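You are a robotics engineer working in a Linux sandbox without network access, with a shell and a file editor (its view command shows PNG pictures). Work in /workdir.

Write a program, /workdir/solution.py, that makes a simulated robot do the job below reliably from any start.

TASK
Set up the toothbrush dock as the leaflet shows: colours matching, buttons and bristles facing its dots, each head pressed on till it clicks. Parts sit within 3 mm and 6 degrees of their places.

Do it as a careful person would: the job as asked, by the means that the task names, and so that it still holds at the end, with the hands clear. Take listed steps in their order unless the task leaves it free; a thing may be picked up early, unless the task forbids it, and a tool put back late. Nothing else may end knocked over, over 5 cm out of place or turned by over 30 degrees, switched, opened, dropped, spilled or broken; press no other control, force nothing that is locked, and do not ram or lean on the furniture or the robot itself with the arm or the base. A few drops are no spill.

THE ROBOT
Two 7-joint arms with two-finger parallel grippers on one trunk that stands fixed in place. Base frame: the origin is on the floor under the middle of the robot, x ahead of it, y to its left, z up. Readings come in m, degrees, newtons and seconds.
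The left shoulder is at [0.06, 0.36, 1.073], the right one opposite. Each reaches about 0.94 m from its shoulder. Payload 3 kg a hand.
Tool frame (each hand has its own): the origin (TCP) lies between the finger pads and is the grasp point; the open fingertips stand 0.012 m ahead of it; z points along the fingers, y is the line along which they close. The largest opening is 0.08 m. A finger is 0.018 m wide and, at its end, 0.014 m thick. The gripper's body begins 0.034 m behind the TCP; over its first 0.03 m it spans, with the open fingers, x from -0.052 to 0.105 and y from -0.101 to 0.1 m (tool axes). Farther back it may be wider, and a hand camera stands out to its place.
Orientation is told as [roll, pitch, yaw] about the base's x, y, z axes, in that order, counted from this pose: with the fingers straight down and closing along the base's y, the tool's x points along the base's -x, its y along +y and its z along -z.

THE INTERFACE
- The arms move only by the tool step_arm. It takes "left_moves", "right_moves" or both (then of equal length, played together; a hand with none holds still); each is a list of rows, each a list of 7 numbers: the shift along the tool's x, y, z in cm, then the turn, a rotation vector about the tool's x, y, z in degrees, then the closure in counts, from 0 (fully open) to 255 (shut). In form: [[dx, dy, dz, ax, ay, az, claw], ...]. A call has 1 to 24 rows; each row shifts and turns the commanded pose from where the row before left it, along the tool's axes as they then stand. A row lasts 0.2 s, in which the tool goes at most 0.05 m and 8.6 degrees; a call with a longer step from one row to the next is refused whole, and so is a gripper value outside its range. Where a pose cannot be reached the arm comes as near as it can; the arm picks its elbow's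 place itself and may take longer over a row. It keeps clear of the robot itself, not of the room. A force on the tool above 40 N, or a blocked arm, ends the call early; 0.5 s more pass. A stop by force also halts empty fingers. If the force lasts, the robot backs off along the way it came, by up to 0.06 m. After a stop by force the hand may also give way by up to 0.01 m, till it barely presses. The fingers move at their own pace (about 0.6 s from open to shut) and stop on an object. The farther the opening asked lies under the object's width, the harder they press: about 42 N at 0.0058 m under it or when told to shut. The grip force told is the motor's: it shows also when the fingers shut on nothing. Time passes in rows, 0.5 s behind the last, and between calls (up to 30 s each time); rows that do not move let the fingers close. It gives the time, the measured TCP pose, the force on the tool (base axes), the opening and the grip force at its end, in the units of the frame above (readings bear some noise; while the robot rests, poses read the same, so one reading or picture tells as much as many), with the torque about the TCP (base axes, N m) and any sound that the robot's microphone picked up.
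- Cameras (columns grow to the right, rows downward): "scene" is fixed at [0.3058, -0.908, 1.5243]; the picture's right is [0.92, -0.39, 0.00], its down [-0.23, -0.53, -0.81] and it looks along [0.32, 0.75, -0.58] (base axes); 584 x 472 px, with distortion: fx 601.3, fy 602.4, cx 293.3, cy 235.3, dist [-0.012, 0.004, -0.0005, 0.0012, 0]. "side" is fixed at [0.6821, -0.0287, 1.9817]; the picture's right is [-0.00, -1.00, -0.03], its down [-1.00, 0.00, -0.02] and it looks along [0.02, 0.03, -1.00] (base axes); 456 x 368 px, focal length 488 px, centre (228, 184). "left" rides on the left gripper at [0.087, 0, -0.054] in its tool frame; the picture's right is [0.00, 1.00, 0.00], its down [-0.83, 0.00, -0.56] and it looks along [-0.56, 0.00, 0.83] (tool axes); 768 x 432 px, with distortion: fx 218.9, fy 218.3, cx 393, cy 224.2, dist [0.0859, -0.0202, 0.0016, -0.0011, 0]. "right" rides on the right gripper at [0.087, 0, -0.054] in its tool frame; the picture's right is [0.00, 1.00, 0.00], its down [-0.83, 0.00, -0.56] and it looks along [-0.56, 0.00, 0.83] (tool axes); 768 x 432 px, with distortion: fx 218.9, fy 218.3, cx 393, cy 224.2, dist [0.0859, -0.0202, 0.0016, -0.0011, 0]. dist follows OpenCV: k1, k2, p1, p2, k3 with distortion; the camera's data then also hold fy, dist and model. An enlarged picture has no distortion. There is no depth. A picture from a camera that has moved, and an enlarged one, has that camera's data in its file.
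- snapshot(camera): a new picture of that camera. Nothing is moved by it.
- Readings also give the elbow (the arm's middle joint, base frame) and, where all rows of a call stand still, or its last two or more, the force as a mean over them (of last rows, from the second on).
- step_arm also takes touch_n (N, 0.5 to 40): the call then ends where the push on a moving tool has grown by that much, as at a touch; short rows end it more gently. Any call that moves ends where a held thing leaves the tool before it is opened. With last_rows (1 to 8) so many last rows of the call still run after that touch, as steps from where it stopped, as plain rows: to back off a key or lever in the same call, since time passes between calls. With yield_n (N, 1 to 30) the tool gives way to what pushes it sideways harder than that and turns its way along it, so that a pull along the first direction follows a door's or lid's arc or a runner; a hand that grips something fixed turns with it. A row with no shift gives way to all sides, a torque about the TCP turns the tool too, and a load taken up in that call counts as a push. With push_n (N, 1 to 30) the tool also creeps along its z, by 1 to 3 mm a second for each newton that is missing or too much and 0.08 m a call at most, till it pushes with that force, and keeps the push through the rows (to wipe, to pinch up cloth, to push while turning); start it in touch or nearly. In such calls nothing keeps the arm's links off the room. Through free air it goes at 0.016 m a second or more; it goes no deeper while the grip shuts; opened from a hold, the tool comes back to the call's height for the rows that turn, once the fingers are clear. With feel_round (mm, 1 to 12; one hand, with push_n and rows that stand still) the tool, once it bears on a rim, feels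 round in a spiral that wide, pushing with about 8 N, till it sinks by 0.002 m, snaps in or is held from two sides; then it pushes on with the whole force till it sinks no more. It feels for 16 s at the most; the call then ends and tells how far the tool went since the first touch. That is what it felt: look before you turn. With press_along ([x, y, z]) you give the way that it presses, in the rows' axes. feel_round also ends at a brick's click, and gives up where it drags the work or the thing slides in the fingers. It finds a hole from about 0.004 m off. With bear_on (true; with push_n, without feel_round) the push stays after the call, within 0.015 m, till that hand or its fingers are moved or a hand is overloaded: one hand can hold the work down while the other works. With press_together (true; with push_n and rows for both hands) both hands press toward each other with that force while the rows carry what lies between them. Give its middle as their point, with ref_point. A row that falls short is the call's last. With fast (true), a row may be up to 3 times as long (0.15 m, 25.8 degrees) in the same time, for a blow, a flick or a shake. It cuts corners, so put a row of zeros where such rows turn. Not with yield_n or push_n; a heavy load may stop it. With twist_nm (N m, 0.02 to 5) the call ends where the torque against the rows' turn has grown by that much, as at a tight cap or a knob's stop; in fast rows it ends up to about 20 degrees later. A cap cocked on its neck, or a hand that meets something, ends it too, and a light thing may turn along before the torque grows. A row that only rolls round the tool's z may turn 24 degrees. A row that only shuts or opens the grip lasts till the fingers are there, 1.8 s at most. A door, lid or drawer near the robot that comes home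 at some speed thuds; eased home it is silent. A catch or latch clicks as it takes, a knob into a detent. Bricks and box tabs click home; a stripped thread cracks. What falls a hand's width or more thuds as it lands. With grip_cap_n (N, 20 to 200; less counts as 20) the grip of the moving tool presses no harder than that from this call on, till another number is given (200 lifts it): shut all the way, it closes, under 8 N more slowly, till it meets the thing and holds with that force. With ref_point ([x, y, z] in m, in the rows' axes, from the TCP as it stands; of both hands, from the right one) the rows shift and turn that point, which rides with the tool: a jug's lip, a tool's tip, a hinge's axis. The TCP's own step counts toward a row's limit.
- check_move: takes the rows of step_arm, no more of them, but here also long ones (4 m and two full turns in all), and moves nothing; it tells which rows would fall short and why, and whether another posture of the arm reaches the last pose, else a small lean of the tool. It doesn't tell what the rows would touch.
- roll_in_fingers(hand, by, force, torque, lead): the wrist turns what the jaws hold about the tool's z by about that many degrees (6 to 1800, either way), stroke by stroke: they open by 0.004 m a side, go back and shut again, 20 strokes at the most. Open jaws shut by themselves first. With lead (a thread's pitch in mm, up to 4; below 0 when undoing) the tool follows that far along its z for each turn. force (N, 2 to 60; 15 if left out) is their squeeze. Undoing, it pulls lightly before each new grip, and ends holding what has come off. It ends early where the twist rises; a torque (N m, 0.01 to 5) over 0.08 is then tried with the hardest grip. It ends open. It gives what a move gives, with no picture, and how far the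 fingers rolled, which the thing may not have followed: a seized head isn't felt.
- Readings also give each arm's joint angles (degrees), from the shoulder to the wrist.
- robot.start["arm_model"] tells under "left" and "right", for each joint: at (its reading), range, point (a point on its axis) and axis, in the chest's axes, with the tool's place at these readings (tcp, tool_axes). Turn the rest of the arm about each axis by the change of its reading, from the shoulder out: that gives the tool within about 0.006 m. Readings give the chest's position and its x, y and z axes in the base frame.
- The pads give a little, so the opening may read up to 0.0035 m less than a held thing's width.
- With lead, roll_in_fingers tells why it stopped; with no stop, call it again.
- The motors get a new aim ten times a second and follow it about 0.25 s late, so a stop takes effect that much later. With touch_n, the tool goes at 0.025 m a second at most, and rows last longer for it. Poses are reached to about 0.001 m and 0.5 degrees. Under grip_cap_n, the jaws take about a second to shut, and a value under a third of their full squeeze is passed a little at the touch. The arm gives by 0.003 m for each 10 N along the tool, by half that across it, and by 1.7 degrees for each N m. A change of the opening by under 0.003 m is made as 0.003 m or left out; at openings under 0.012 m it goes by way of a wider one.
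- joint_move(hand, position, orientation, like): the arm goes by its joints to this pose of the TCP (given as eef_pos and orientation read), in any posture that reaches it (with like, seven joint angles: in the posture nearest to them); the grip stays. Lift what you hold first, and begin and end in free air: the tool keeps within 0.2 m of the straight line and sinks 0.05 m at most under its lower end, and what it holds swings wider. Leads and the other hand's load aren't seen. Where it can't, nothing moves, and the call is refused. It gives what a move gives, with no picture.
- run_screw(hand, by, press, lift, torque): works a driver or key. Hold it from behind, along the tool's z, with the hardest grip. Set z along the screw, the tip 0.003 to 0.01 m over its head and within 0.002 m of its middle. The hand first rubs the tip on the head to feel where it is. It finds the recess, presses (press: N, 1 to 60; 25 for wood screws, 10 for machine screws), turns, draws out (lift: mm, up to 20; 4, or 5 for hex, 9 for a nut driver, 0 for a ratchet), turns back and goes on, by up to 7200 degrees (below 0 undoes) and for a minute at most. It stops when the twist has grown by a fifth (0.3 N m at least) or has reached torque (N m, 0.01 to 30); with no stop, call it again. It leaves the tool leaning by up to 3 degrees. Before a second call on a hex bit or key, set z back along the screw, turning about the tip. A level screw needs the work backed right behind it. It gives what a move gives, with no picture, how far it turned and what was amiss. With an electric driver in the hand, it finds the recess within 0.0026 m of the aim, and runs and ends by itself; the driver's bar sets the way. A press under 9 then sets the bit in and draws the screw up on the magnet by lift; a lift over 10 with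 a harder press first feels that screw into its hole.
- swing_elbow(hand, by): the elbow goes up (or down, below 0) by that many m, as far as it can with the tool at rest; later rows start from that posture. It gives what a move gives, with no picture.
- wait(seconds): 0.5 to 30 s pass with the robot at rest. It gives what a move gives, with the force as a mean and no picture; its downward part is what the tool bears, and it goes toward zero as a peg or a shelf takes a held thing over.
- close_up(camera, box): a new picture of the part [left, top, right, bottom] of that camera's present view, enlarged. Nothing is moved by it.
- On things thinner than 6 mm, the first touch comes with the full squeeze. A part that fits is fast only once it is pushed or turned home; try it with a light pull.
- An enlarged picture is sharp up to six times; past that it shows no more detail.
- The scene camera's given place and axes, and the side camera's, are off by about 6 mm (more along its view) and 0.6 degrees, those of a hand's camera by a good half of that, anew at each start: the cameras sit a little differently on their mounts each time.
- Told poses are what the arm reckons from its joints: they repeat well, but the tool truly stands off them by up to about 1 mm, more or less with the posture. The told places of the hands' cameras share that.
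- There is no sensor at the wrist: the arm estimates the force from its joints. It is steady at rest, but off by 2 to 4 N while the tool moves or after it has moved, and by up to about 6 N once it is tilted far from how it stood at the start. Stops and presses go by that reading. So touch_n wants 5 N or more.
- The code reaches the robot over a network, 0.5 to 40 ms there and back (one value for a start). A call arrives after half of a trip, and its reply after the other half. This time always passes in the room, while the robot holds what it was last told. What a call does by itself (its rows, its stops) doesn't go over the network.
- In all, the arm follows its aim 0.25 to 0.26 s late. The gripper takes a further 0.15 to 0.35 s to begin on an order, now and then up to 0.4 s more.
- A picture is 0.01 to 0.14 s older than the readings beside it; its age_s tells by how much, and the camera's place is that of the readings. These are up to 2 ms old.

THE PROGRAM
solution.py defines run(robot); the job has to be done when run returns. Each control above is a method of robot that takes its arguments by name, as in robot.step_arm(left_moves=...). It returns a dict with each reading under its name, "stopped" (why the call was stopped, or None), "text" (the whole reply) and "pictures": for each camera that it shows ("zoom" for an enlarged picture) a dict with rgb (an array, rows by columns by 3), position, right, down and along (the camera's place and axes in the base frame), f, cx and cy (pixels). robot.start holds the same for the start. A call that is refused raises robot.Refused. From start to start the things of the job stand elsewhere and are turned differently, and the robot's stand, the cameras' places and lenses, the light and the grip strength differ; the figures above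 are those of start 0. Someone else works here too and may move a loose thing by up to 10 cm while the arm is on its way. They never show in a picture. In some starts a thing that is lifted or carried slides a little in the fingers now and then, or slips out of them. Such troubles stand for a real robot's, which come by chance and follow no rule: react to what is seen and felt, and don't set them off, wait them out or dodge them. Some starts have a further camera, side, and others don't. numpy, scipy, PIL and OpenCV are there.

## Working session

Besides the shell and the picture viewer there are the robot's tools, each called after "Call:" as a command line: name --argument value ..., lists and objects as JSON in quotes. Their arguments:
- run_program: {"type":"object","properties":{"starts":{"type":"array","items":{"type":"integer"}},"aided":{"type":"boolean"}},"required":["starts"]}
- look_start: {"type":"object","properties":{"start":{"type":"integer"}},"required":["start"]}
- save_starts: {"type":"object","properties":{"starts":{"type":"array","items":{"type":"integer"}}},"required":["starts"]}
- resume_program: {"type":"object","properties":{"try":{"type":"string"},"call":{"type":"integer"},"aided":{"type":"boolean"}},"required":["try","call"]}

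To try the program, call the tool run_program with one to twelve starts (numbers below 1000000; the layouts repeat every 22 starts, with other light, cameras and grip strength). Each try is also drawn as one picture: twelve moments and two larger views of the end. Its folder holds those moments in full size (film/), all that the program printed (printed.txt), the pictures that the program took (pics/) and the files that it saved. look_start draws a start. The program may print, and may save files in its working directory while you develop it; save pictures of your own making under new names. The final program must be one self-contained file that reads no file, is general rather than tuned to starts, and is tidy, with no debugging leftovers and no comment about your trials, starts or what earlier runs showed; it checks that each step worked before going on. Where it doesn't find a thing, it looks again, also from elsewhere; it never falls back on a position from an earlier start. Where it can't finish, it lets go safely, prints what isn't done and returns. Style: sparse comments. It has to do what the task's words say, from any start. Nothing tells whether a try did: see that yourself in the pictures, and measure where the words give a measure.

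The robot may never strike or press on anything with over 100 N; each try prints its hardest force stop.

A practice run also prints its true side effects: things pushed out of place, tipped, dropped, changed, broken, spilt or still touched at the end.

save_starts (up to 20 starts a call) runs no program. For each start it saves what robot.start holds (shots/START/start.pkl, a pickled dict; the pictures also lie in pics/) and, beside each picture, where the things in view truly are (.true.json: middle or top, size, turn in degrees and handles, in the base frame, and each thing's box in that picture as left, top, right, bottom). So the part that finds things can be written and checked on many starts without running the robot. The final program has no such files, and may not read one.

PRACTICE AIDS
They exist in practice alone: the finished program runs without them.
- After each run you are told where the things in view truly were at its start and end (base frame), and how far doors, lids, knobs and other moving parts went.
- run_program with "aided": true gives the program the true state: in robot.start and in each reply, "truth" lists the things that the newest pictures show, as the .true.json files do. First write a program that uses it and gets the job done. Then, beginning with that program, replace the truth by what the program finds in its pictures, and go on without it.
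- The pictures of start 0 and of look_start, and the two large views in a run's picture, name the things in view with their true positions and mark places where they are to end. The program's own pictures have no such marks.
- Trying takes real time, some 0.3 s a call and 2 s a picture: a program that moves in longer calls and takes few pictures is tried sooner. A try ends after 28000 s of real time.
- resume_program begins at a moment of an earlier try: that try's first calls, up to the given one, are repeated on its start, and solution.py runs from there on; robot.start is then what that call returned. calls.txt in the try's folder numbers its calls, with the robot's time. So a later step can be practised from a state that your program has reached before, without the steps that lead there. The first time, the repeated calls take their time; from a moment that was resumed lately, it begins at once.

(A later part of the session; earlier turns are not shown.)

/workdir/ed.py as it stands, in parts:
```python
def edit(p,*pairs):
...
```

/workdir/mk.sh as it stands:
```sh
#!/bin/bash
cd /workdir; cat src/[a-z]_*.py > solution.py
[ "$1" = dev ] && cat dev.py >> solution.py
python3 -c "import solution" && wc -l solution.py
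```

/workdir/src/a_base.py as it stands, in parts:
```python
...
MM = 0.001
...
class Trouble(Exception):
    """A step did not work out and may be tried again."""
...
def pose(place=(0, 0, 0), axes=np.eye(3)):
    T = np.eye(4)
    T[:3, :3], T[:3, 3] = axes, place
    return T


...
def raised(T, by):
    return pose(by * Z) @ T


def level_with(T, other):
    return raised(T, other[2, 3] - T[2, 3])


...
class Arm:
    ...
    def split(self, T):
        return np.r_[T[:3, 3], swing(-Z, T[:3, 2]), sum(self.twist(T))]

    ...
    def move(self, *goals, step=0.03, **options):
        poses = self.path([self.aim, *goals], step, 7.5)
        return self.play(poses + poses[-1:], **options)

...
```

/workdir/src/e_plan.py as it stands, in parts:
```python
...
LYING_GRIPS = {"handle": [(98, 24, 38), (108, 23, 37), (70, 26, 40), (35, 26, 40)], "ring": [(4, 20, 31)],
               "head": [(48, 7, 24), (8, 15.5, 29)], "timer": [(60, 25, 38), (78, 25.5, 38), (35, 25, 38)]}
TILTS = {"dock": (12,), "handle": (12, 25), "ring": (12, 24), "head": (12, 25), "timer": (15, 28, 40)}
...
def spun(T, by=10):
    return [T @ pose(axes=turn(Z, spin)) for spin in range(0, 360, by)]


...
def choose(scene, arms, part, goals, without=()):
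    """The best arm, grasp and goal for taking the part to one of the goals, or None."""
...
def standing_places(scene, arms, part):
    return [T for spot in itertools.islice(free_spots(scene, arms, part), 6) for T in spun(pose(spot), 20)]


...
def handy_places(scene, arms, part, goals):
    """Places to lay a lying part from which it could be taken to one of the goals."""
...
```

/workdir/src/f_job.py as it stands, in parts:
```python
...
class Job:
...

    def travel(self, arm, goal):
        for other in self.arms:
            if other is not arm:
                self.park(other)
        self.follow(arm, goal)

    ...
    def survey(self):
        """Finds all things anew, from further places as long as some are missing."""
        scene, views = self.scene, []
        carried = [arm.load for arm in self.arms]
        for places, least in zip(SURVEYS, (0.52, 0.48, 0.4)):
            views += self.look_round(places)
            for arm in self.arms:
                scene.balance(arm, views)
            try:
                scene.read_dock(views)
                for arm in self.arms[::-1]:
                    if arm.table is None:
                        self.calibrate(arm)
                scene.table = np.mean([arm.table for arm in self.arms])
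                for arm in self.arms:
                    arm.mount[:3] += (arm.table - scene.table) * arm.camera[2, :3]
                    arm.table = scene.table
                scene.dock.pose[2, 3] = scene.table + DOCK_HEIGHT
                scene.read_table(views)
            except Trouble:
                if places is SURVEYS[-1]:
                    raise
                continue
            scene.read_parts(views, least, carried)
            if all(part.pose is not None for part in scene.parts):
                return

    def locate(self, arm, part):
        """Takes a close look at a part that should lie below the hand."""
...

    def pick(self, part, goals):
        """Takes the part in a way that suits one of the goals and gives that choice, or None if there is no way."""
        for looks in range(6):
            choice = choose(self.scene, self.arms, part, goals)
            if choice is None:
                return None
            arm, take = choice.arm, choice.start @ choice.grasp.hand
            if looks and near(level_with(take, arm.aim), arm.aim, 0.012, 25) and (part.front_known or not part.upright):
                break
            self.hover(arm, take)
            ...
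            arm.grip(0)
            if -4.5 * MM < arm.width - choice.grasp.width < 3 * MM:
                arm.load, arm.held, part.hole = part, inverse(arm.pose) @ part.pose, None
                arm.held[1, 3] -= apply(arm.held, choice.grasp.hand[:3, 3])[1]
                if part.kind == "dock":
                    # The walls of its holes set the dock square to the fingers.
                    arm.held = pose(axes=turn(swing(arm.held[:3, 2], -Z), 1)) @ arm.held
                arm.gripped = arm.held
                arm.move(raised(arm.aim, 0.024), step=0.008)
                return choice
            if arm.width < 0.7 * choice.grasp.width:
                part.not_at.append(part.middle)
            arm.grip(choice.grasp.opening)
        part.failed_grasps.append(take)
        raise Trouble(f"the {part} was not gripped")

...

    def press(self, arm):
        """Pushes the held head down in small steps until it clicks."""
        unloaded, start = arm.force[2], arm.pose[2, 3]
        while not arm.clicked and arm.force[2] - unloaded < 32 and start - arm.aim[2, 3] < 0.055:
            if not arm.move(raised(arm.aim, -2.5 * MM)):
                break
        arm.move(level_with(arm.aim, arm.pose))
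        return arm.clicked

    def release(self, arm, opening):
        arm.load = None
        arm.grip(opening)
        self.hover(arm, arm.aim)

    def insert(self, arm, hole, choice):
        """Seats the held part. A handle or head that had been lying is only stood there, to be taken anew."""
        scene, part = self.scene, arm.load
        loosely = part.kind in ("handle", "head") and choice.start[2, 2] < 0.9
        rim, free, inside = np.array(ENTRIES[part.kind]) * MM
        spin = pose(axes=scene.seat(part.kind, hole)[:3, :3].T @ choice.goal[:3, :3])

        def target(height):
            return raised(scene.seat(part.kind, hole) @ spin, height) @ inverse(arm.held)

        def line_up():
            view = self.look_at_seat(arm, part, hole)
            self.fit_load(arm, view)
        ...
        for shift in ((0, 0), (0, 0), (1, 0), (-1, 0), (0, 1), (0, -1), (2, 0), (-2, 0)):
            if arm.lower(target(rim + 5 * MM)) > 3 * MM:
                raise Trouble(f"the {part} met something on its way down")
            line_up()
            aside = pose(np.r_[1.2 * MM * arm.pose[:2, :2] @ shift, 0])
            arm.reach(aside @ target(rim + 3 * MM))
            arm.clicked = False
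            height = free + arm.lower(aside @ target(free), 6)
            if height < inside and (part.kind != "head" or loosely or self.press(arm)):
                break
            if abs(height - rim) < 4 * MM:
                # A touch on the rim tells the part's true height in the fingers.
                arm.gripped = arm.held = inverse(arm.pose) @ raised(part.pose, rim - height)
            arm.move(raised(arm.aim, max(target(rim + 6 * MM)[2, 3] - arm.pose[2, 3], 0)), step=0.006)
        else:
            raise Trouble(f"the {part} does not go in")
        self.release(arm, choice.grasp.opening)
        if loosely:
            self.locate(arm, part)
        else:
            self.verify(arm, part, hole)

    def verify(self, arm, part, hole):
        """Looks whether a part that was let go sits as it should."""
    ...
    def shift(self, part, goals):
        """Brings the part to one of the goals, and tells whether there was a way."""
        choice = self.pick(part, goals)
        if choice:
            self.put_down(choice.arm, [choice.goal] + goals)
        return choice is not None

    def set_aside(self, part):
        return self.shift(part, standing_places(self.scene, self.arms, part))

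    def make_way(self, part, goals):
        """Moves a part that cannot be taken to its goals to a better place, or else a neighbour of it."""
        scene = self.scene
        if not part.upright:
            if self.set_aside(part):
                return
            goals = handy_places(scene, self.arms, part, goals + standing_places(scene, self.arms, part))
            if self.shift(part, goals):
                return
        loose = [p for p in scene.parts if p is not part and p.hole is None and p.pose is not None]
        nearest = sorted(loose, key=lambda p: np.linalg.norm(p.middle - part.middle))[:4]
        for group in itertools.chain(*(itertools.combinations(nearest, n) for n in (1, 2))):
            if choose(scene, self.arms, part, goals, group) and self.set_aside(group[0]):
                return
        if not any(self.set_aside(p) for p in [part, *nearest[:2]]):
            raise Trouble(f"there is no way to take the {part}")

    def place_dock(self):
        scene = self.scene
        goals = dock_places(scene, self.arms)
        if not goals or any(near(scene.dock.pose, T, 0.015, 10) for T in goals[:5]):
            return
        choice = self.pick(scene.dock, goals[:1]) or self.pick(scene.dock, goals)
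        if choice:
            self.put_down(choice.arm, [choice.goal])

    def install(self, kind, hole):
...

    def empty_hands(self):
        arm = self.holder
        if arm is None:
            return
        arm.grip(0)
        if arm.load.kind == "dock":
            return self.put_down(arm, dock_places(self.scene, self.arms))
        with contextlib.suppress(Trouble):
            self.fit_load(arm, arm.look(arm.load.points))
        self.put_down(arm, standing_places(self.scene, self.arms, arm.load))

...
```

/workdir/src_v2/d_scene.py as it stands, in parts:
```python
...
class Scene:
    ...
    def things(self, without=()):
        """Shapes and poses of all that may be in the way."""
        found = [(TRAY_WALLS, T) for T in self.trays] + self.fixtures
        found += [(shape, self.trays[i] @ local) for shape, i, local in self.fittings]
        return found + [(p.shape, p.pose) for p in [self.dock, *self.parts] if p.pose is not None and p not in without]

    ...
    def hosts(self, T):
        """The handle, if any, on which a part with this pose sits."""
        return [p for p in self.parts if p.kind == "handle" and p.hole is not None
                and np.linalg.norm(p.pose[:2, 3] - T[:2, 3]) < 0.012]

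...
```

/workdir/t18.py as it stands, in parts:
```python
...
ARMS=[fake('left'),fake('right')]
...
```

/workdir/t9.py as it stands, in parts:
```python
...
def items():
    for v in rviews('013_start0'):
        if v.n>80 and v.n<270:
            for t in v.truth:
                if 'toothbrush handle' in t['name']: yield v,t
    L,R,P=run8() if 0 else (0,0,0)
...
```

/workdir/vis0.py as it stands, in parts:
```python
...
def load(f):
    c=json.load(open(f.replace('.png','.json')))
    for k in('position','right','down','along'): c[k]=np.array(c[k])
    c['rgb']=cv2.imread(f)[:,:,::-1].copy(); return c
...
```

```bash
cd /workdir && cat dev.py stage.py t18b.py t18.py ed.py lg.sh mont.py; ls runs | tail -20
```

```text
# ---- dev harness
import time, pickle, traceback, json
LOG = open("log.txt", "w", buffering=1)
STATE = dict(n=0, job=None, truth={}, calls=0, pics=0, views=[])
def log(*a): print(f"[{STATE['calls']}]", *a, file=LOG)
def fm(T): return f"{np.round(T[:3,3]*1000,1).tolist()} h{bearing(T[:3,0]):.1f} t{angle(T[:3,2],Z):.1f}"
class Spy:
    def __init__(s, r): s.r = r; s.start = r.start; s.Refused = r.Refused
    def __getattr__(s, k):
        def f(**kw):
            rep = getattr(s.r, k)(**kw); STATE['calls'] += 1
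            if k in ('close_up', 'snapshot'): STATE['pics'] += 1
            if rep.get('stopped') or 'heard' in rep['text'] or 'short' in rep['text']:
                log('   REPLY', k, {a: b for a, b in kw.items() if 'moves' not in a}, (rep.get('stopped') or '').replace('the force on the tool changed by as much as was asked', 'TOUCH').split('; the commanded')[0], '|', ' '.join(l for l in rep['text'].splitlines() if 'heard' in l or 'short' in l)[:200])
            STATE['last'] = rep
            if k == 'close_up':
                for t in [t for t in rep.get('truth') or [] if 'yaw' in t]:
                    key = (t['name'], *t['centre'], t['yaw'], t['tilt'])
                    if key not in STATE['truth']:
                        STATE['truth'][key] = 1
                        if STATE['pics'] > 16: log('      truth', t['name'], t['centre'], 'h', wrap(t['yaw'] - 90), 'tilt', t['tilt'], 'foot', t['foot_top_z'][0])
            return rep
        return f
def wrapm(cls, name, before=None, after=None):
    o = getattr(cls, name)
    def f(self, *a, **k):
        if before: before(self, *a, **k)
        r = o(self, *a, **k)
        if after: after(self, r, *a, **k)
        return r
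    setattr(cls, name, f)
FITS = []
def _fit(self, r, *a, **k): FITS.append(self)
wrapm(Fit, '__init__', after=_fit)
def _look(self, v, *a, **k):
    v.n = STATE['calls']; STATE['view'] = v; FITS.clear()
    STATE['views'].append(dict(n=v.n, arm=self.name, png=cv2.imencode('.jpg', np.uint8(v.rgb)[:, :, ::-1], [1, 96])[1], f=v.focal, c=v.centre, told=v.told, hand=v.hand, opening=v.opening, mount=self.mount.copy(), gains=self.gains.copy(), truth=STATE['last'].get('truth'),
        held=None if self.load is None else (str(self.load), self.held.copy()), things=[(str(p), p.pose.copy(), p.hole) for p in [STATE['job'].scene.dock, *STATE['job'].scene.parts] if p.pose is not None]))
wrapm(Arm, 'look', after=_look)
def snap(tag, items):
    v = STATE['view']; im = np.uint8(v.rgb[:, :, ::-1]).copy()
    for sh, T in items:
        s = Sighting(v, sh, T, T, ())
        for p in s.pixels[:s.count:2]: cv2.circle(im, (int(p[0] * 16), int(p[1] * 16)), 14, (0, 0, 255), -1, cv2.LINE_AA, 4)
    cv2.imwrite(f"v{v.n:04d}_{tag}.jpg", im)
def qs(n=99): return ' '.join(f"{f.support:.2f}/{f.colour:.2f}" for f in (FITS if len(FITS) <= n else [FITS[0], max(FITS, key=lambda f: f.quality)]))
def _survey(self, r):
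    sc = self.scene; log('SURVEY table', round(sc.table, 4), 'front', round(sc.front, 3), 'dock', fm(sc.dock.pose), 'fixtures', len(sc.fixtures), [np.round(a.mount * [1e3, 1e3, 1e3, 1, 1, 1], 2).tolist() for a in self.arms])
    for p in sc.parts: log('   ', p, p.hole, None if p.pose is None else fm(p.pose), p.front_known)
wrapm(Job, 'survey', after=_survey)
wrapm(Job, 'calibrate', after=lambda s, r, a: log('calib', a.name, round(a.table, 4), qs()))
_ch = choose
def choose(scene, arms, part, goals, without=()):
    t = time.time(); c = _ch(scene, arms, part, goals, without)
    log('  choose', part, None if c is None else f"{c.arm.name} cost {c.cost:.1f} open {c.grasp.opening*1000:.0f} tilt {angle(c.grasp.hand[:3,2],-Z):.0f} in-part {bearing(-c.grasp.hand[:3,0]):.0f} take h{bearing(-(c.start@c.grasp.hand)[:3,0]):.0f} put h{bearing(-(c.goal@c.grasp.hand)[:3,0]):.0f}", [str(w) for w in without] or '', f"{time.time()-t:.1f}s")
    return c
def _wrap_try(cls, name, fin):
    o = getattr(cls, name)
    def f(self, *a, **k):
        try: return o(self, *a, **k)
        finally: fin(self, *a, **k)
    setattr(cls, name, f)
def _b(self, arm, part): STATE['was'] = part.pose.copy()
wrapm(Job, 'locate', before=_b)
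def _loc(self, arm, part):
    log('  locate', part, qs(), fm(part.pose), 'moved', np.round((part.pose - STATE['was'])[:3, 3] * 1000, 1), round(gap(part.pose, STATE['was'])[1], 1), part.front_known); snap('locate', [(part.shape, part.pose)])
_wrap_try(Job, 'locate', _loc)
def _b2(self, arm, view): STATE['held'] = arm.held.copy()
wrapm(Job, 'fit_load', before=_b2)
def _fl(self, arm, view):
    D = arm.held @ inverse(STATE['held'])
    log('  in hand', arm.load, qs(2), 'w', round(arm.width * 1000, 1), 'change', np.round(D[:3, 3] * 1000, 1), np.round(Rotation.from_matrix(D[:3, :3]).as_rotvec(degrees=True), 1)); FITS.clear(); snap('held', [(arm.load.shape, arm.load.pose)])
_wrap_try(Job, 'fit_load', _fl)
def _b3(self, kind, hole, views): STATE['seat'] = self.scene.seat(kind, hole)
wrapm(Job, 'fit_seat', before=_b3)
def _fs(self, kind, hole, views):
    S = self.scene.seat(kind, hole); a = self.holder
    log('  seat', qs(), 'moved', np.round((S - STATE['seat'])[:3, 3] * 1000, 1), 'foot off', np.round((a.load.pose - S)[:3, 3] * 1000, 1) if a else '', f"{angle(a.load.pose[:3,2],Z):.1f}" if a else ''); FITS.clear()
    h = self.scene.occupant('handle', hole)
    if a: snap('held', [(a.load.shape, a.load.pose), (h.shape, h.pose) if kind in SEAT_HEIGHTS else (DOCK_FACE, self.scene.dock.pose)])
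_wrap_try(Job, 'fit_seat', _fs)
def _b4(self, arm, part, hole): STATE['hole'] = hole
wrapm(Job, 'verify', before=_b4)
def _v(self, arm, part, hole):
    S = self.scene.seat(part.kind, STATE['hole']); log('  VERIFY', part, qs(), np.round((part.pose - S)[:3, 3] * 1000, 1), f"yaw {wrap(bearing(part.pose[:3,0]) - bearing(S[:3,0])):.1f} tilt {angle(part.pose[:3,2],Z):.1f}", part.hole); snap('verify', [(part.shape, part.pose)])
_wrap_try(Job, 'verify', _v)
wrapm(Arm, 'lower', after=lambda s, r, T, touch=7: log('  lower', np.round((s.pose - T)[:3, 3] * 1000, 1), f"{gap(s.pose,T)[1]:.1f}", 'F', s.force))
wrapm(Arm, 'grip', after=lambda s, r, o: log('  grip', round(o * 1000), '->', round(s.width * 1000, 1)))
wrapm(Job, 'install', before=lambda s, k, h: log('INSTALL', k, h, 'clock', STATE['last'].get('time') or STATE['last'].get('clock')))
wrapm(Job, 'follow', after=lambda s, r, a, g: (gap(a.pose, g)[0] > .002 or gap(a.pose, g)[1] > .8) and log('  follow off', a.name, np.round((a.pose - g)[:3, 3] * 1000, 1), round(gap(a.pose, g)[1], 1)))
_re = Arm.raise_elbow
def raise_elbow(self):
    j, T = list(self.joints), self.pose; _re(self)
    if j != list(self.joints): log('  elbow', self.name, j[:3], '->', self.joints[:3], STATE['last'][self.name + '_elbow'], np.round((self.pose - T)[:3, 3] * 1000, 1), round(gap(self.pose, T)[1], 1))
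Arm.raise_elbow = raise_elbow
def _p(self, r, arm): log('  press', r, 'F', arm.force, 'foot', np.round((arm.load.pose - STATE['seat'])[:3, 3] * 1000, 1), 'w', round(arm.width * 1000, 1))
wrapm(Job, 'press', after=_p)
wrapm(Job, '__init__', after=lambda s, r, robot: STATE.update(job=s))
_ti = Trouble.__init__
def _tr(self, *a): _ti(self, *a); log('TROUBLE', *a)
Trouble.__init__ = _tr
_work = Job.work
def work(self):
    try: _work(self)
    except Trouble: raise
    except Exception: log(traceback.format_exc()); raise
Job.work = work
_run = run
def run(robot):
    t = time.time()
    try: _run(Spy(robot))
    except Exception:
        log(traceback.format_exc()); print(traceback.format_exc()[-300:])
    pickle.dump(STATE['views'], open('views.pkl', 'wb'))
    print('calls', STATE['calls'], 'pics', STATE['pics'], 'real', round(time.time() - t), 'cpu', round(time.process_time()))

# ---- practice only: lay a part gently on its side, forget where, then go on with the job
def lay(job, part, rng):
    global upright_ways
    sc, keep = job.scene, upright_ways
    for roll in rng.permutation([90, 180, 270] if part.kind == 'head' else range(0, 360, 30)):
        R = turn(Y, 90) @ turn(Z, roll); down = bearing(-R[2]); h, w, o = np.array(LYING_GRIPS[part.kind][0]) * MM
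        upright_ways = lambda p: [(0, pose(h * Z, hand_axes(down + f, s * t)), w, o) for f, s in ((0, 1), (180, -1)) for t in (45, 52, 60)]
        try: choice = job.pick(part, lying_places(sc, job.arms, part, R))
        finally: upright_ways = keep
        if choice: break
    else:
        return print('no way to lay', part)
    job.put_down(choice.arm, [choice.goal])
    space = Space(sc, [part]); tree = cKDTree(space.points[space.points[:, 2] > sc.table + 0.007][:, :2]); goals = []
    tray = sc.trays[0 if part.kind == 'head' else 1][:2, 3]
    for _ in range(3000):
        T = pose((*(tray + rng.normal(size=2) * .08), 0), turn(Z, rng.uniform(0, 360)) @ part.pose[:3, :3]) @ pose(-part.shape.middle); pts = apply(T, part.shape.cloud)
        T = raised(T, sc.floor(pts.mean(0)) - pts[:, 2].min())
        if pts[:, 0].min() > sc.front + .03 and tree.query(pts[:, :2])[0].min() > 0.008: goals.append(T)
        if len(goals) >= 8: break
    if rng.uniform() < .7: job.shift(part, goals)
    log('STAGED', part, fm(part.pose), np.round(part.middle, 3)); print('laid', part, np.round(part.middle, 3))
    part.pose, part.not_at, part.front_known = None, [], part.kind != 'handle'
    job.survey()
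_inst = Job.install
def install(self, kind, hole):
    sc = self.scene; rng = STATE.setdefault('rng', np.random.default_rng(int(self.arms[0].lens['f'] * 1e3)))
    todo = STATE.setdefault('todo', {('handle', int(rng.integers(4))), ('head', 3), ('timer', 4)})
    if (kind, hole) in todo:
        todo.remove((kind, hole))
        if kind == 'head':
            part = [p for p in sc.parts if p.kind == 'head'][rng.integers(4)]; c = self.pick(part, [sc.seat(kind, hole)])
            if c: self.insert(c.arm, hole, c._replace(start=pose(axes=turn(Y, 90)))); lay(self, part, rng)
        else:
            _inst(self, kind, hole); lay(self, sc.occupant(kind, hole), rng)
    if not sc.occupant(kind, hole): _inst(self, kind, hole)
Job.install = install
from t18 import *
rng=np.random.default_rng(0);tot=collections.defaultdict(list)
for n,sc in scenes():
    for kind,hole in STEPS:
        p=[p for p in sc.parts if p.kind==kind and p.hole is None and p.colour in (None,sc.colours[min(hole,3)])][0]
        if (kind,hole) in (('handle',0),('handle',3),('head',3),('head',0),('timer',4)):
            space=Space(sc,[p]);tree=cKDTree(space.points[space.points[:,2]>sc.table+.007][:,:2]);res=[];src=p.pose[:2,3];seat=sc.seat(kind,hole);t=time.time()
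            while len(res)<6:
                R=turn(Z,rng.uniform(0,360))@turn(Y,90)@turn(Z,rng.choice([90,180,270]) if kind=='head' else rng.uniform(0,360))
                xy=src+(seat[:2,3]-src)*rng.uniform()**2+rng.normal(size=2)*.05
                T=pose((*xy,0),R);pts=apply(T,p.shape.cloud);T=raised(T,sc.floor(T[:3,3])-pts[:,2].min())
                if pts[:,0].min()<sc.front or tree.query(pts[:,:2])[0].min()<.003: continue
                p.pose=T;G=spun(seat);st=standing_places(sc,ARMS,p)
                if choose(sc,ARMS,p,G): r='seat'
                elif choose(sc,ARMS,p,st): r='stand'
                else:
                    H=handy_places(sc,ARMS,p,G+st);r=f'lay{len(H)}' if choose(sc,ARMS,p,H) else f'alone{len(H)}' if choose(sc,ARMS,p,H,[q for q in sc.parts if q.hole is None]) else f'-{len(H)}'
                res.append(r);tot[kind].append(r[0]!='-')
            print(n,kind,hole,*res,round(time.time()-t),flush=True)
        p.pose=sc.seat(kind,hole);p.hole=hole
for k,v in tot.items(): print(k,np.mean(v,0))
from off import *
import copy
def fake(name):
    a=object.__new__(Arm);a.name=name;a.side=1 if name=='left' else -1;a.shoulder=np.array([.06,.36*a.side,1.073]);a.load=None
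    a.aim=a.pose=pose((0.45,0.38*a.side,1.08),hand_axes(0));return a
ARMS=[fake('left'),fake('right')]
def scenes():
    for d in logs():
        if str(d['n']) not in sys.argv[1:]: continue
        f=f"/tmp/sc{d['n']}.pkl"
        if not os.path.exists(f):
            arms,V=cal(d);S=[v for v in V if v.tag=='survey'];sc=Scene()
            for a in arms.values(): sc.balance(a,S)
            sc.read_dock(S);sc.read_table(S);sc.read_parts(S,0.45)
            names={id(v):k for k,v in globals().items() if isinstance(v,Shape)}
            pickle.dump(dict(front=sc.front,dock=sc.dock.pose,colours=sc.colours,trays=sc.trays,fit=[(names[id(s)],i,T) for s,i,T in sc.fittings],fix=[(names[id(s)],T) for s,T in sc.fixtures],parts=[p.pose for p in sc.parts]),open(f,'wb'))
        e=pickle.load(open(f,'rb'));sc=Scene();sc.front=e['front'];sc.dock.pose=e['dock'];sc.colours=e['colours'];sc.trays=e['trays']
        sc.fittings=[(globals()[n],i,T) for n,i,T in e['fit']];sc.fixtures=[(globals()[n],T) for n,T in e['fix']]
        for p,T in zip(sc.parts,e['parts']): p.pose=T;p.front_known=True
        sc.dock.pose=dock_places(sc,ARMS)[0]
        yield d['n'],sc
if __name__=='__main__':
  rng=np.random.default_rng(0)
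  for n,sc in scenes():
    for kind,hole in STEPS:
        p=[p for p in sc.parts if p.kind==kind and p.hole is None and p.colour in (None,sc.colours[min(hole,3)])][0]
        if (kind,hole) in (('handle',0),('handle',3),('head',3),('head',0),('timer',4)):
            space=Space(sc,[p]);tree=cKDTree(space.points[space.points[:,2]>sc.table+.007][:,:2]);res=[];src=p.pose[:2,3];seat=sc.seat(kind,hole)
            while len(res)<10:
                R=turn(Z,rng.uniform(0,360))@turn(Y,90)@turn(Z,rng.choice([90,180,270]) if kind=='head' else rng.uniform(0,360))
                xy=src+(seat[:2,3]-src)*rng.uniform()+rng.normal(size=2)*.06
                T=pose((*xy,0),R);pts=apply(T,p.shape.cloud);T=raised(T,sc.floor(T[:3,3])-pts[:,2].min())
                if pts[:,0].min()<sc.front or tree.query(pts[:,:2])[0].min()<.003: continue
                p.pose=T;c=choose(sc,ARMS,p,spun(seat) if kind=='timer' else [seat]);c2=None if c else choose(sc,ARMS,p,free_places(sc,ARMS,p))
                res.append(f"{c.cost:.0f}" if c else f"a{c2.cost:.0f}" if c2 else '-')
            print(n,kind,hole,res,flush=True)
        p.pose=sc.seat(kind,hole);p.hole=hole
def edit(p,*pairs):
    s=open(p).read()
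    for a,b in pairs:
        if isinstance(a,tuple):
            i=s.index(a[0]);j=s.index(a[1],i) if a[1] else len(s);s=s[:i]+b+s[j:]
        else:
            assert a in s,(p,a);s=s.replace(a,b)
    open(p,'w').write(s)
#!/bin/bash
# lg.sh run from to
grep -v "^\[[0-9]*\]     [a-z]* \(handle\|ring\)\|^\[[0-9]*\]     \(head\|timer\)\|truth.*\(tray\|tub\)\|follow off" runs/$1/log.txt | awk -F'[][]' -v a=${2:-0} -v b=${3:-99999} '$2>=a && $2<=b' | cut -c1-${4:-170}
import sys,cv2,numpy as np
def mont(ims,cols,out,w=None,labels=None):
    ims=[cv2.imread(i) if isinstance(i,str) else i for i in ims]
    if w: ims=[cv2.resize(i,(w,int(i.shape[0]*w/i.shape[1])),interpolation=cv2.INTER_AREA if w<i.shape[1] else cv2.INTER_CUBIC) for i in ims]
    H=max(i.shape[0] for i in ims);W=max(i.shape[1] for i in ims)
    rows=(len(ims)+cols-1)//cols
    M=np.zeros((rows*H,cols*W,3),np.uint8)
    for k,i in enumerate(ims):
        r,c=divmod(k,cols); M[r*H:r*H+i.shape[0],c*W:c*W+i.shape[1]]=i
        if labels: cv2.putText(M,str(labels[k]),(c*W+4,r*H+16),0,0.55,(0,255,255),2)
    cv2.imwrite(out,M)
if __name__=='__main__':
    out=sys.argv[1];cols=int(sys.argv[2]);w=int(sys.argv[3])
    fs=sys.argv[4:]
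    mont(fs,cols,out,w or None,[f.replace('/pics','').replace('runs/','').replace('.png','') for f in fs])
019_start16
019_start17
019_start18
019_start19
019_start35
020_start22
020_start24
020_start25
020_start26
020_start27
020_start29
020_start31
020_start32
021_start22
021_start25
021_start28
021_start31
021_start34
021_start36
022_start28
```

```bash
cd /workdir && ls runs/022_start28 | head -30; cat runs/022_start28/printed.txt | head; cat runs/022_start28/calls.txt | head -20; ls shots; ls shots/72 shots/72/pics 2>/dev/null
```

```text
pics
0
1
10
104
11
12
13
14
15
16
17
18
19
2
3
4
45
46
5
50
51
54
55
6
60
63
67
68
7
72
73
76
78
8
82
85
89
9
94
95
shots/72:
pics
start.pkl

shots/72/pics:
000_left.json
000_left.png
000_left.true.json
000_right.json
000_right.png
000_right.true.json
000_scene.json
000_scene.png
000_scene.true.json
000_side.json
000_side.png
000_side.true.jsoncat: runs/022_start28/printed.txt: No such file or directory
cat: runs/022_start28/calls.txt: No such file or directory
```

```bash
cd /workdir && ls runs/022_start28/pics; python3 - <<'E'
import pickle,glob,json
for d in sorted(glob.glob('shots/*'),key=lambda s:int(s.split('/')[1])):
    s=pickle.load(open(d+'/start.pkl','rb'))
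    l,r=s['left_eef_pos'],s['right_eef_pos']
    if abs(l[1])>0.4 or abs(r[1])>0.4: print(d,l,s['left_orientation'],r,s['right_orientation'])
E
cat shots/72/pics/000_scene.true.json | python3 -c "
import json,sys
d=json.load(sys.stdin)
for t in d if isinstance(d,list) else d.get('things',d): print(str(t)[:250])"
```

```text
000_left.json
000_left.png
000_right.json
000_right.png
000_scene.json
000_scene.png
000_side.json
000_side.png
shots/0 [0.5292, 0.2006, 1.0744] [0.0, 0.0, 0.0] [0.373, -0.6398, 1.0403] [0.0, 0.1, 0.1]
shots/1 [0.5136, 0.6552, 1.0052] [0.0, 0.0, 0.0] [0.5168, -0.3323, 1.0973] [0.0, 0.0, 0.0]
shots/2 [0.5374, 0.8057, 1.0552] [0.0, 0.0, 0.0] [0.5061, -0.2685, 0.9897] [0.0, 0.0, 0.0]
shots/7 [0.557, 0.7836, 0.9956] [0.0, 0.0, 0.0] [0.5415, -0.2797, 1.015] [0.0, 0.0, 0.0]
shots/13 [0.6669, 0.1667, 1.0847] [0.2, 0.0, 0.0] [0.3236, -0.6874, 1.0356] [0.2, -0.1, 0.4]
shots/14 [0.5262, 0.1182, 1.076] [0.0, 0.0, 0.0] [0.3316, -0.6795, 0.9913] [0.1, 0.1, 0.0]
shots/15 [0.6261, 0.2892, 1.0904] [0.0, 0.0, 0.0] [0.3731, -0.6404, 1.0103] [-0.1, -0.1, 0.2]
shots/16 [0.5432, 0.7995, 0.991] [-0.1, -0.1, 0.0] [0.594, -0.2739, 1.0165] [0.0, 0.0, 0.0]
shots/17 [0.6478, 0.1265, 1.0209] [0.0, 0.0, 0.0] [0.5285, -0.4077, 1.0658] [0.0, 0.0, 0.0]
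shots/19 [0.5231, 0.8208, 1.0343] [0.0, 0.0, 0.0] [0.5154, -0.2379, 1.0947] [-0.1, 0.1, 0.0]
shots/46 [0.5374, 0.8053, 1.0621] [0.0, 0.0, 0.0] [0.5767, -0.3014, 1.0914] [0.0, 0.0, 0.0]
shots/54 [0.544, 0.2096, 1.0763] [0.0, 0.0, -0.1] [0.3825, -0.6285, 1.0114] [0.0, 0.1, -0.1]
shots/72 [0.447, 0.7383, 1.0072] [0.1, 0.0, 0.0] [0.5755, -0.2433, 1.0594] [0.0, 0.0, 0.0]
shots/73 [0.4721, 0.7109, 1.0125] [0.0, 0.0, 0.0] [0.5857, -0.2466, 0.9889] [0.0, 0.0, -0.1]
shots/76 [0.512, 0.8314, 1.0059] [0.0, 0.0, 0.0] [0.6421, -0.2649, 1.0008] [0.0, 0.0, 0.0]
shots/78 [0.5272, 0.8164, 1.043] [0.1, 0.0, -0.1] [0.4641, -0.7199, 0.9949] [0.0, 0.0, -0.1]
shots/82 [0.5431, 0.7997, 1.0068] [0.0, 0.0, 0.1] [0.6207, -0.2663, 1.0291] [0.0, 0.0, 0.1]
shots/85 [0.5924, 0.2159, 1.0293] [0.0, 0.0, 0.0] [0.3768, -0.6362, 0.9975] [0.1, 0.0, -0.1]
shots/94 [0.4475, 0.7374, 1.0455] [0.0, 0.0, 0.0] [0.625, -0.2586, 1.0317] [0.0, 0.0, 0.0]
shots/104 [0.6042, 0.237, 1.0266] [0.0, 0.0, 0.0] [0.4511, -0.734, 1.0077] [-0.1, -0.1, 0.0]
{'name': 'toothbrush dock', 'centre': [0.737, 0.02, 0.755], 'size': [0.25, 0.084, 0.03], 'yaw': -33.0, 'tilt': 0, 'foot_top_z': [0.74, 0.77], 'box': [202, 260, 327, 344]}
{'name': 'blue toothbrush handle', 'centre': [0.752, 0.377, 0.82], 'size': [0.026, 0.026, 0.147], 'yaw': -79.0, 'tilt': 0, 'foot_top_z': [0.746, 0.893], 'box': [408, 398, 431, 413]}
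{'name': 'blue marker ring', 'centre': [0.628, -0.323, 0.75], 'size': [0.021, 0.02, 0.008], 'yaw': -13.0, 'tilt': 0, 'foot_top_z': [0.746, 0.754], 'box': [157, 171, 168, 182]}
{'name': 'pink toothbrush handle', 'centre': [0.643, 0.291, 0.82], 'size': [0.026, 0.026, 0.147], 'yaw': -144.0, 'tilt': 0, 'foot_top_z': [0.746, 0.893], 'box': [397, 322, 419, 341]}
{'name': 'pink marker ring', 'centre': [0.653, -0.425, 0.744], 'size': [0.021, 0.02, 0.008], 'yaw': -148.0, 'tilt': 0, 'foot_top_z': [0.74, 0.748], 'box': [114, 158, 125, 168]}
{'name': 'green toothbrush handle', 'centre': [0.726, 0.27, 0.82], 'size': [0.026, 0.026, 0.147], 'yaw': -94.0, 'tilt': 0, 'foot_top_z': [0.746, 0.893], 'box': [367, 354, 387, 371]}
{'name': 'green marker ring', 'centre': [0.655, -0.218, 0.75], 'size': [0.021, 0.02, 0.008], 'yaw': -90.0, 'tilt': 0, 'foot_top_z': [0.746, 0.754], 'box': [190, 206, 200, 216]}
{'name': 'orange toothbrush handle', 'centre': [0.669, 0.397, 0.82], 'size': [0.026, 0.026, 0.147], 'yaw': -54.0, 'tilt': 0, 'foot_top_z': [0.746, 0.893], 'box': [438, 365, 464, 381]}
{'name': 'orange marker ring', 'centre': [0.692, -0.332, 0.75], 'size': [0.021, 0.02, 0.008], 'yaw': -117.0, 'tilt': 0, 'foot_top_z': [0.746, 0.754], 'box': [137, 193, 147, 203]}
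{'name': 'sand timer', 'centre': [0.821, 0.304, 0.791], 'size': [0.026, 0.026, 0.09], 'yaw': -104.0, 'tilt': 0, 'foot_top_z': [0.746, 0.836], 'box': [357, 408, 375, 424]}
{'name': 'brush head', 'centre': [0.773, -0.218, 0.792], 'size': [0.016, 0.019, 0.086], 'yaw': -110.0, 'tilt': 0, 'foot_top_z': [0.749, 0.835], 'box': [151, 243, 166, 260]}
{'name': 'brush head', 'centre': [0.773, -0.267, 0.792], 'size': [0.016, 0.019, 0.086], 'yaw': -75.0, 'tilt': 0, 'foot_top_z': [0.749, 0.835], 'box': [130, 229, 147, 248]}
{'name': 'brush head', 'centre': [0.773, -0.315, 0.792], 'size': [0.016, 0.019, 0.086], 'yaw': -55.0, 'tilt': 0, 'foot_top_z': [0.749, 0.835], 'box': [112, 217, 130, 237]}
{'name': 'brush head', 'centre': [0.773, -0.362, 0.792], 'size': [0.016, 0.019, 0.086], 'yaw': -100.0, 'tilt': 0, 'foot_top_z': [0.749, 0.835], 'box': [93, 205, 112, 226]}
{'name': 'brush head tray', 'centre': [0.715, -0.29, 0.753], 'size': [0.23, 0.27, 0.026], 'yaw': -90.0, 'tilt': 0, 'foot_top_z': [0.74, 0.766], 'box': [72, 142, 228, 295]}
{'name': 'clothes airer', 'centre': [0.5, 1.0, 0.649], 'size': [0.619, 0.499, 1.298], 'yaw': -90.0, 'tilt': 0, 'foot_top_z': [0.0, 1.298], 'handles': [[0.288, 1.0, 1.289]], 'box': [528, 324, 588, 472]}
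```

```bash
cd /workdir && python3 mont.py /tmp/m.png 2 760 runs/022_start28/pics/*scene.png runs/022_start28/pics/*left.png shots/72/pics/000_scene.png shots/72/pics/000_left.png
```

```text
(no output)
```

View /tmp/m.png

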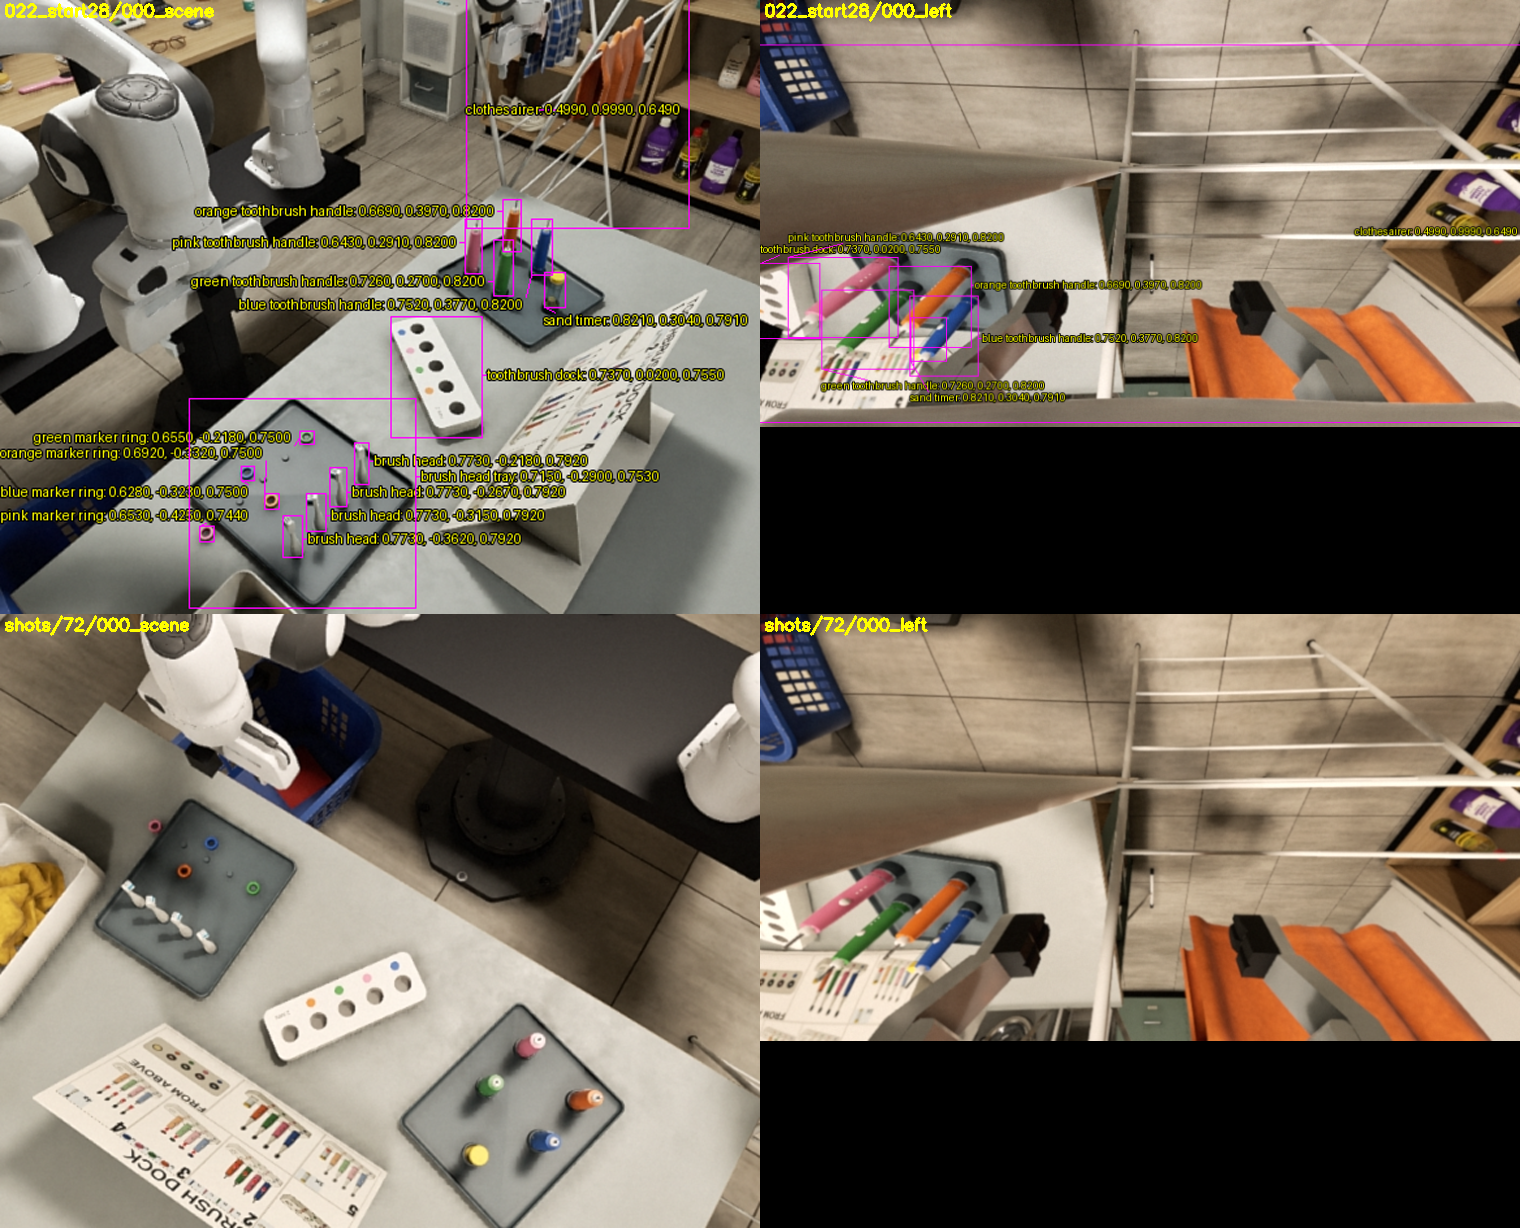

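```bash
cd /workdir && python3 - <<'E'
import json,glob,collections
D=collections.defaultdict(set)
for f in glob.glob('shots/*/pics/*.true.json'):
    d=json.load(open(f))
    for t in d if isinstance(d,list) else d.get('things',d):
        if 'centre' in t and t['foot_top_z'][1]>0.9 and 'handle' not in t['name']:
            D[t['name']].add((round(t['centre'][0],2),round(t['centre'][1],2),tuple(t['size']),t['yaw'],t['foot_top_z'][1]))
for k,v in D.items():
    print(k,len(v)); 
    for e in sorted(v)[:24]: print('   ',e)
E
```

```text
clothes airer 5
    (0.5, 0.9, (0.619, 0.499, 1.298), -90.0, 1.298)
    (0.5, 0.95, (0.619, 0.499, 1.298), -90.0, 1.298)
    (0.5, 1.0, (0.619, 0.499, 1.298), -90.0, 1.298)
    (0.5, 1.05, (0.619, 0.499, 1.298), -90.0, 1.298)
    (0.55, 1.0, (0.619, 0.499, 1.298), -90.0, 1.298)
```

```bash
cd /workdir && cp -r src src_v3 && python3 - <<'E'
from ed import edit
edit('src/f_job.py',
('''    def pick(self, part, goals):
''','''    def pick(self, part, goals, lift=0.024):
'''),
('arm.move(raised(arm.aim, 0.024), step=0.008)','arm.move(raised(arm.aim, lift), step=0.008)'),
(('    def press(self, arm):','    def release('),'''    def press(self, arm):
        """Pushes the held head down in small steps until it clicks."""
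        unloaded, start = arm.force[2], arm.pose[2, 3]
        while not arm.clicked and arm.force[2] - unloaded < 32 and start - arm.aim[2, 3] < 0.055:
            if not arm.move(raised(arm.aim, -2.5 * MM)):
                break
        arm.move(level_with(arm.aim, arm.pose))
        return arm.clicked

    def press_again(self, part, hole):
        """A head stays on its shaft once it is there, since a pull would lift the handle with it."""
        choice = self.pick(part, [self.scene.seat("head", hole)], lift=0)
        if choice is None:
            raise Trouble("there is no way to press the head on")
        choice.arm.clicked = False
        self.press(choice.arm)
        self.release(choice.arm, choice.grasp.opening)
        self.verify(choice.arm, part, hole)

'''),
('''        """Seats the held part. A handle or head that had been lying is only stood there, to be taken anew."""
        scene, part = self.scene, arm.load
        loosely = part.kind in ("handle", "head") and choice.start[2, 2] < 0.9
''','''        scene, part = self.scene, arm.load
'''),
('''            if height < inside and (part.kind != "head" or loosely or self.press(arm)):
''','''            if height < inside:
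'''),
('''        self.release(arm, choice.grasp.opening)
        if loosely:
            self.locate(arm, part)
        else:
            self.verify(arm, part, hole)
''','''        pressed = part.kind != "head" or self.press(arm)
        self.release(arm, choice.grasp.opening)
        if not pressed:
            raise Trouble("the head did not click")
        self.verify(arm, part, hole)
'''),
(('    def make_way(','    def place_dock('),'''    def make_way(self, part, goals):
        """Stands a lying part up, or else moves the part or a neighbour of it to a better place."""
        scene = self.scene
        if not part.upright:
            goals = standing_places(scene, self.arms, part)
            if self.shift(part, goals):
                return
            goals = handy_places(scene, self.arms, part, goals)
            if self.shift(part, goals):
                return
        loose = [p for p in scene.parts if p is not part and p.hole is None and p.pose is not None]
        nearest = sorted(loose, key=lambda p: np.linalg.norm(p.middle - part.middle))[:4]
        for group in itertools.chain(*(itertools.combinations(nearest, n) for n in (1, 2))):
            if choose(scene, self.arms, part, goals, group) and self.set_aside(group[0]):
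                return
        if not any(self.set_aside(p) for p in [part, *nearest[:2]]):
            raise Trouble(f"there is no way to take the {part}")

'''),
(('    def install(','    def empty_hands('),'''    def install(self, kind, hole):
        scene = self.scene
        for _ in range(6):
            seat = scene.seat(kind, hole)
            goals = [seat] if kind in ("handle", "head") else spun(seat)
            parts = [p for p in scene.parts if p.kind == kind and p.hole is None and p.pose is not None
                     and (p.colour is None or p.colour == scene.colours[hole])]
            if not parts:
                raise Trouble(f"a {kind} is missing")
            parts.sort(key=lambda p: (not p.upright, np.linalg.norm(p.middle - seat[:3, 3])))
            if kind == "head" and scene.hosts(parts[0].pose):
                return self.press_again(parts[0], hole)
            for part in parts:
                choice = part.upright and self.pick(part, goals)
                if choice:
                    return self.insert(choice.arm, hole, choice)
            self.make_way(parts[0], goals)
        raise Trouble(f"no {kind} can be brought to its place")

'''),
('''        for arm in self.arms:
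            x, y, z = arm.aim[:3, 3]
            arm.move(pose((x, np.clip(y, -0.45, 0.45), z), arm.aim[:3, :3]))
''','''        for arm in self.arms:
            self.come_in(arm)
'''),
('''    def travel(self''','''    def come_in(self, arm):
        """Feels the way up and inwards for a hand that stands out at the side, among unknown things."""
        for x, z in ((0.54, 1.15), (0.6, 1.2), (0.48, 1.25), (0.54, 1.3)):
            if abs(arm.aim[1, 3]) < 0.46:
                return
            way = [pose((x, y, z), arm.aim[:3, :3]) for y in (arm.aim[1, 3], 0.45 * arm.side)]
            if not arm.move(*way, touch_n=10):
                arm.move(pose(0.015 * arm.side * Y) @ arm.aim)

    def travel(self'''),
)
edit('src/e_plan.py',('"head": [(48, 7, 24), (8, 15.5, 29)]','"head": [(72, 12.5, 30), (48, 7, 24), (8, 15.5, 29)]'))
edit('t18b.py',("if choose(sc,ARMS,p,G): r='seat'\n                elif","if"),("G+st","st"))
E
./mk.sh dev; sed -n 1,12p off.py; (timeout 550 python3 t18b.py 0 > /tmp/a0.txt 2>&1 & timeout 550 python3 t18b.py 9 > /tmp/a9.txt 2>&1; wait); cat /tmp/a0.txt /tmp/a9.txt
```

```text
1649 solution.py
import time,sys
import os,re
from data import *
from mont import mont
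src=''.join(open(f).read() for f in sorted(glob.glob('src/[a-z]_*.py')))
exec(compile(src,'solution','exec'))
class FA:
    def __init__(s,n): s.name=n;s.mount=np.zeros(6);s.gains=np.ones(3,np.float32);s.camera=pose(CAMERA_PLACE,np.array([[0,1,0],[-.8276,0,-.5613],[-.5613,0,.8276]]).T)
def views(d):
    arms={h:FA(h) for h in('left','right')};out=[]
    for e in d['log']:
        a=arms[e['arm']];a.pose=e['pose'];a.width=e['width'];v=View(a,e['pic']);v.tag=e['tag'];out.append(v)
0 handle 0 -12 lay12 alone12 lay12 -12 -10 54
0 handle 3 lay5 lay4 lay4 lay8 lay6 lay5 32
0 head 3 -4 stand -4 -5 stand lay2 30
0 head 0 lay10 lay5 lay6 lay4 lay7 lay7 36
0 timer 4 lay2 lay3 lay4 lay3 lay3 lay3 20
handle 0.75
head 0.75
timer 1.0
9 handle 0 lay12 -12 lay12 stand lay12 lay12 58
9 handle 3 -4 lay5 stand stand lay5 lay5 42
9 head 3 -0 -4 lay4 lay4 lay4 lay4 78
9 head 0 -12 lay10 lay8 lay10 stand stand 49
9 timer 4 -3 lay4 lay4 -4 lay2 lay3 55
handle 0.8333333333333334
head 0.75
timer 0.6666666666666666
```

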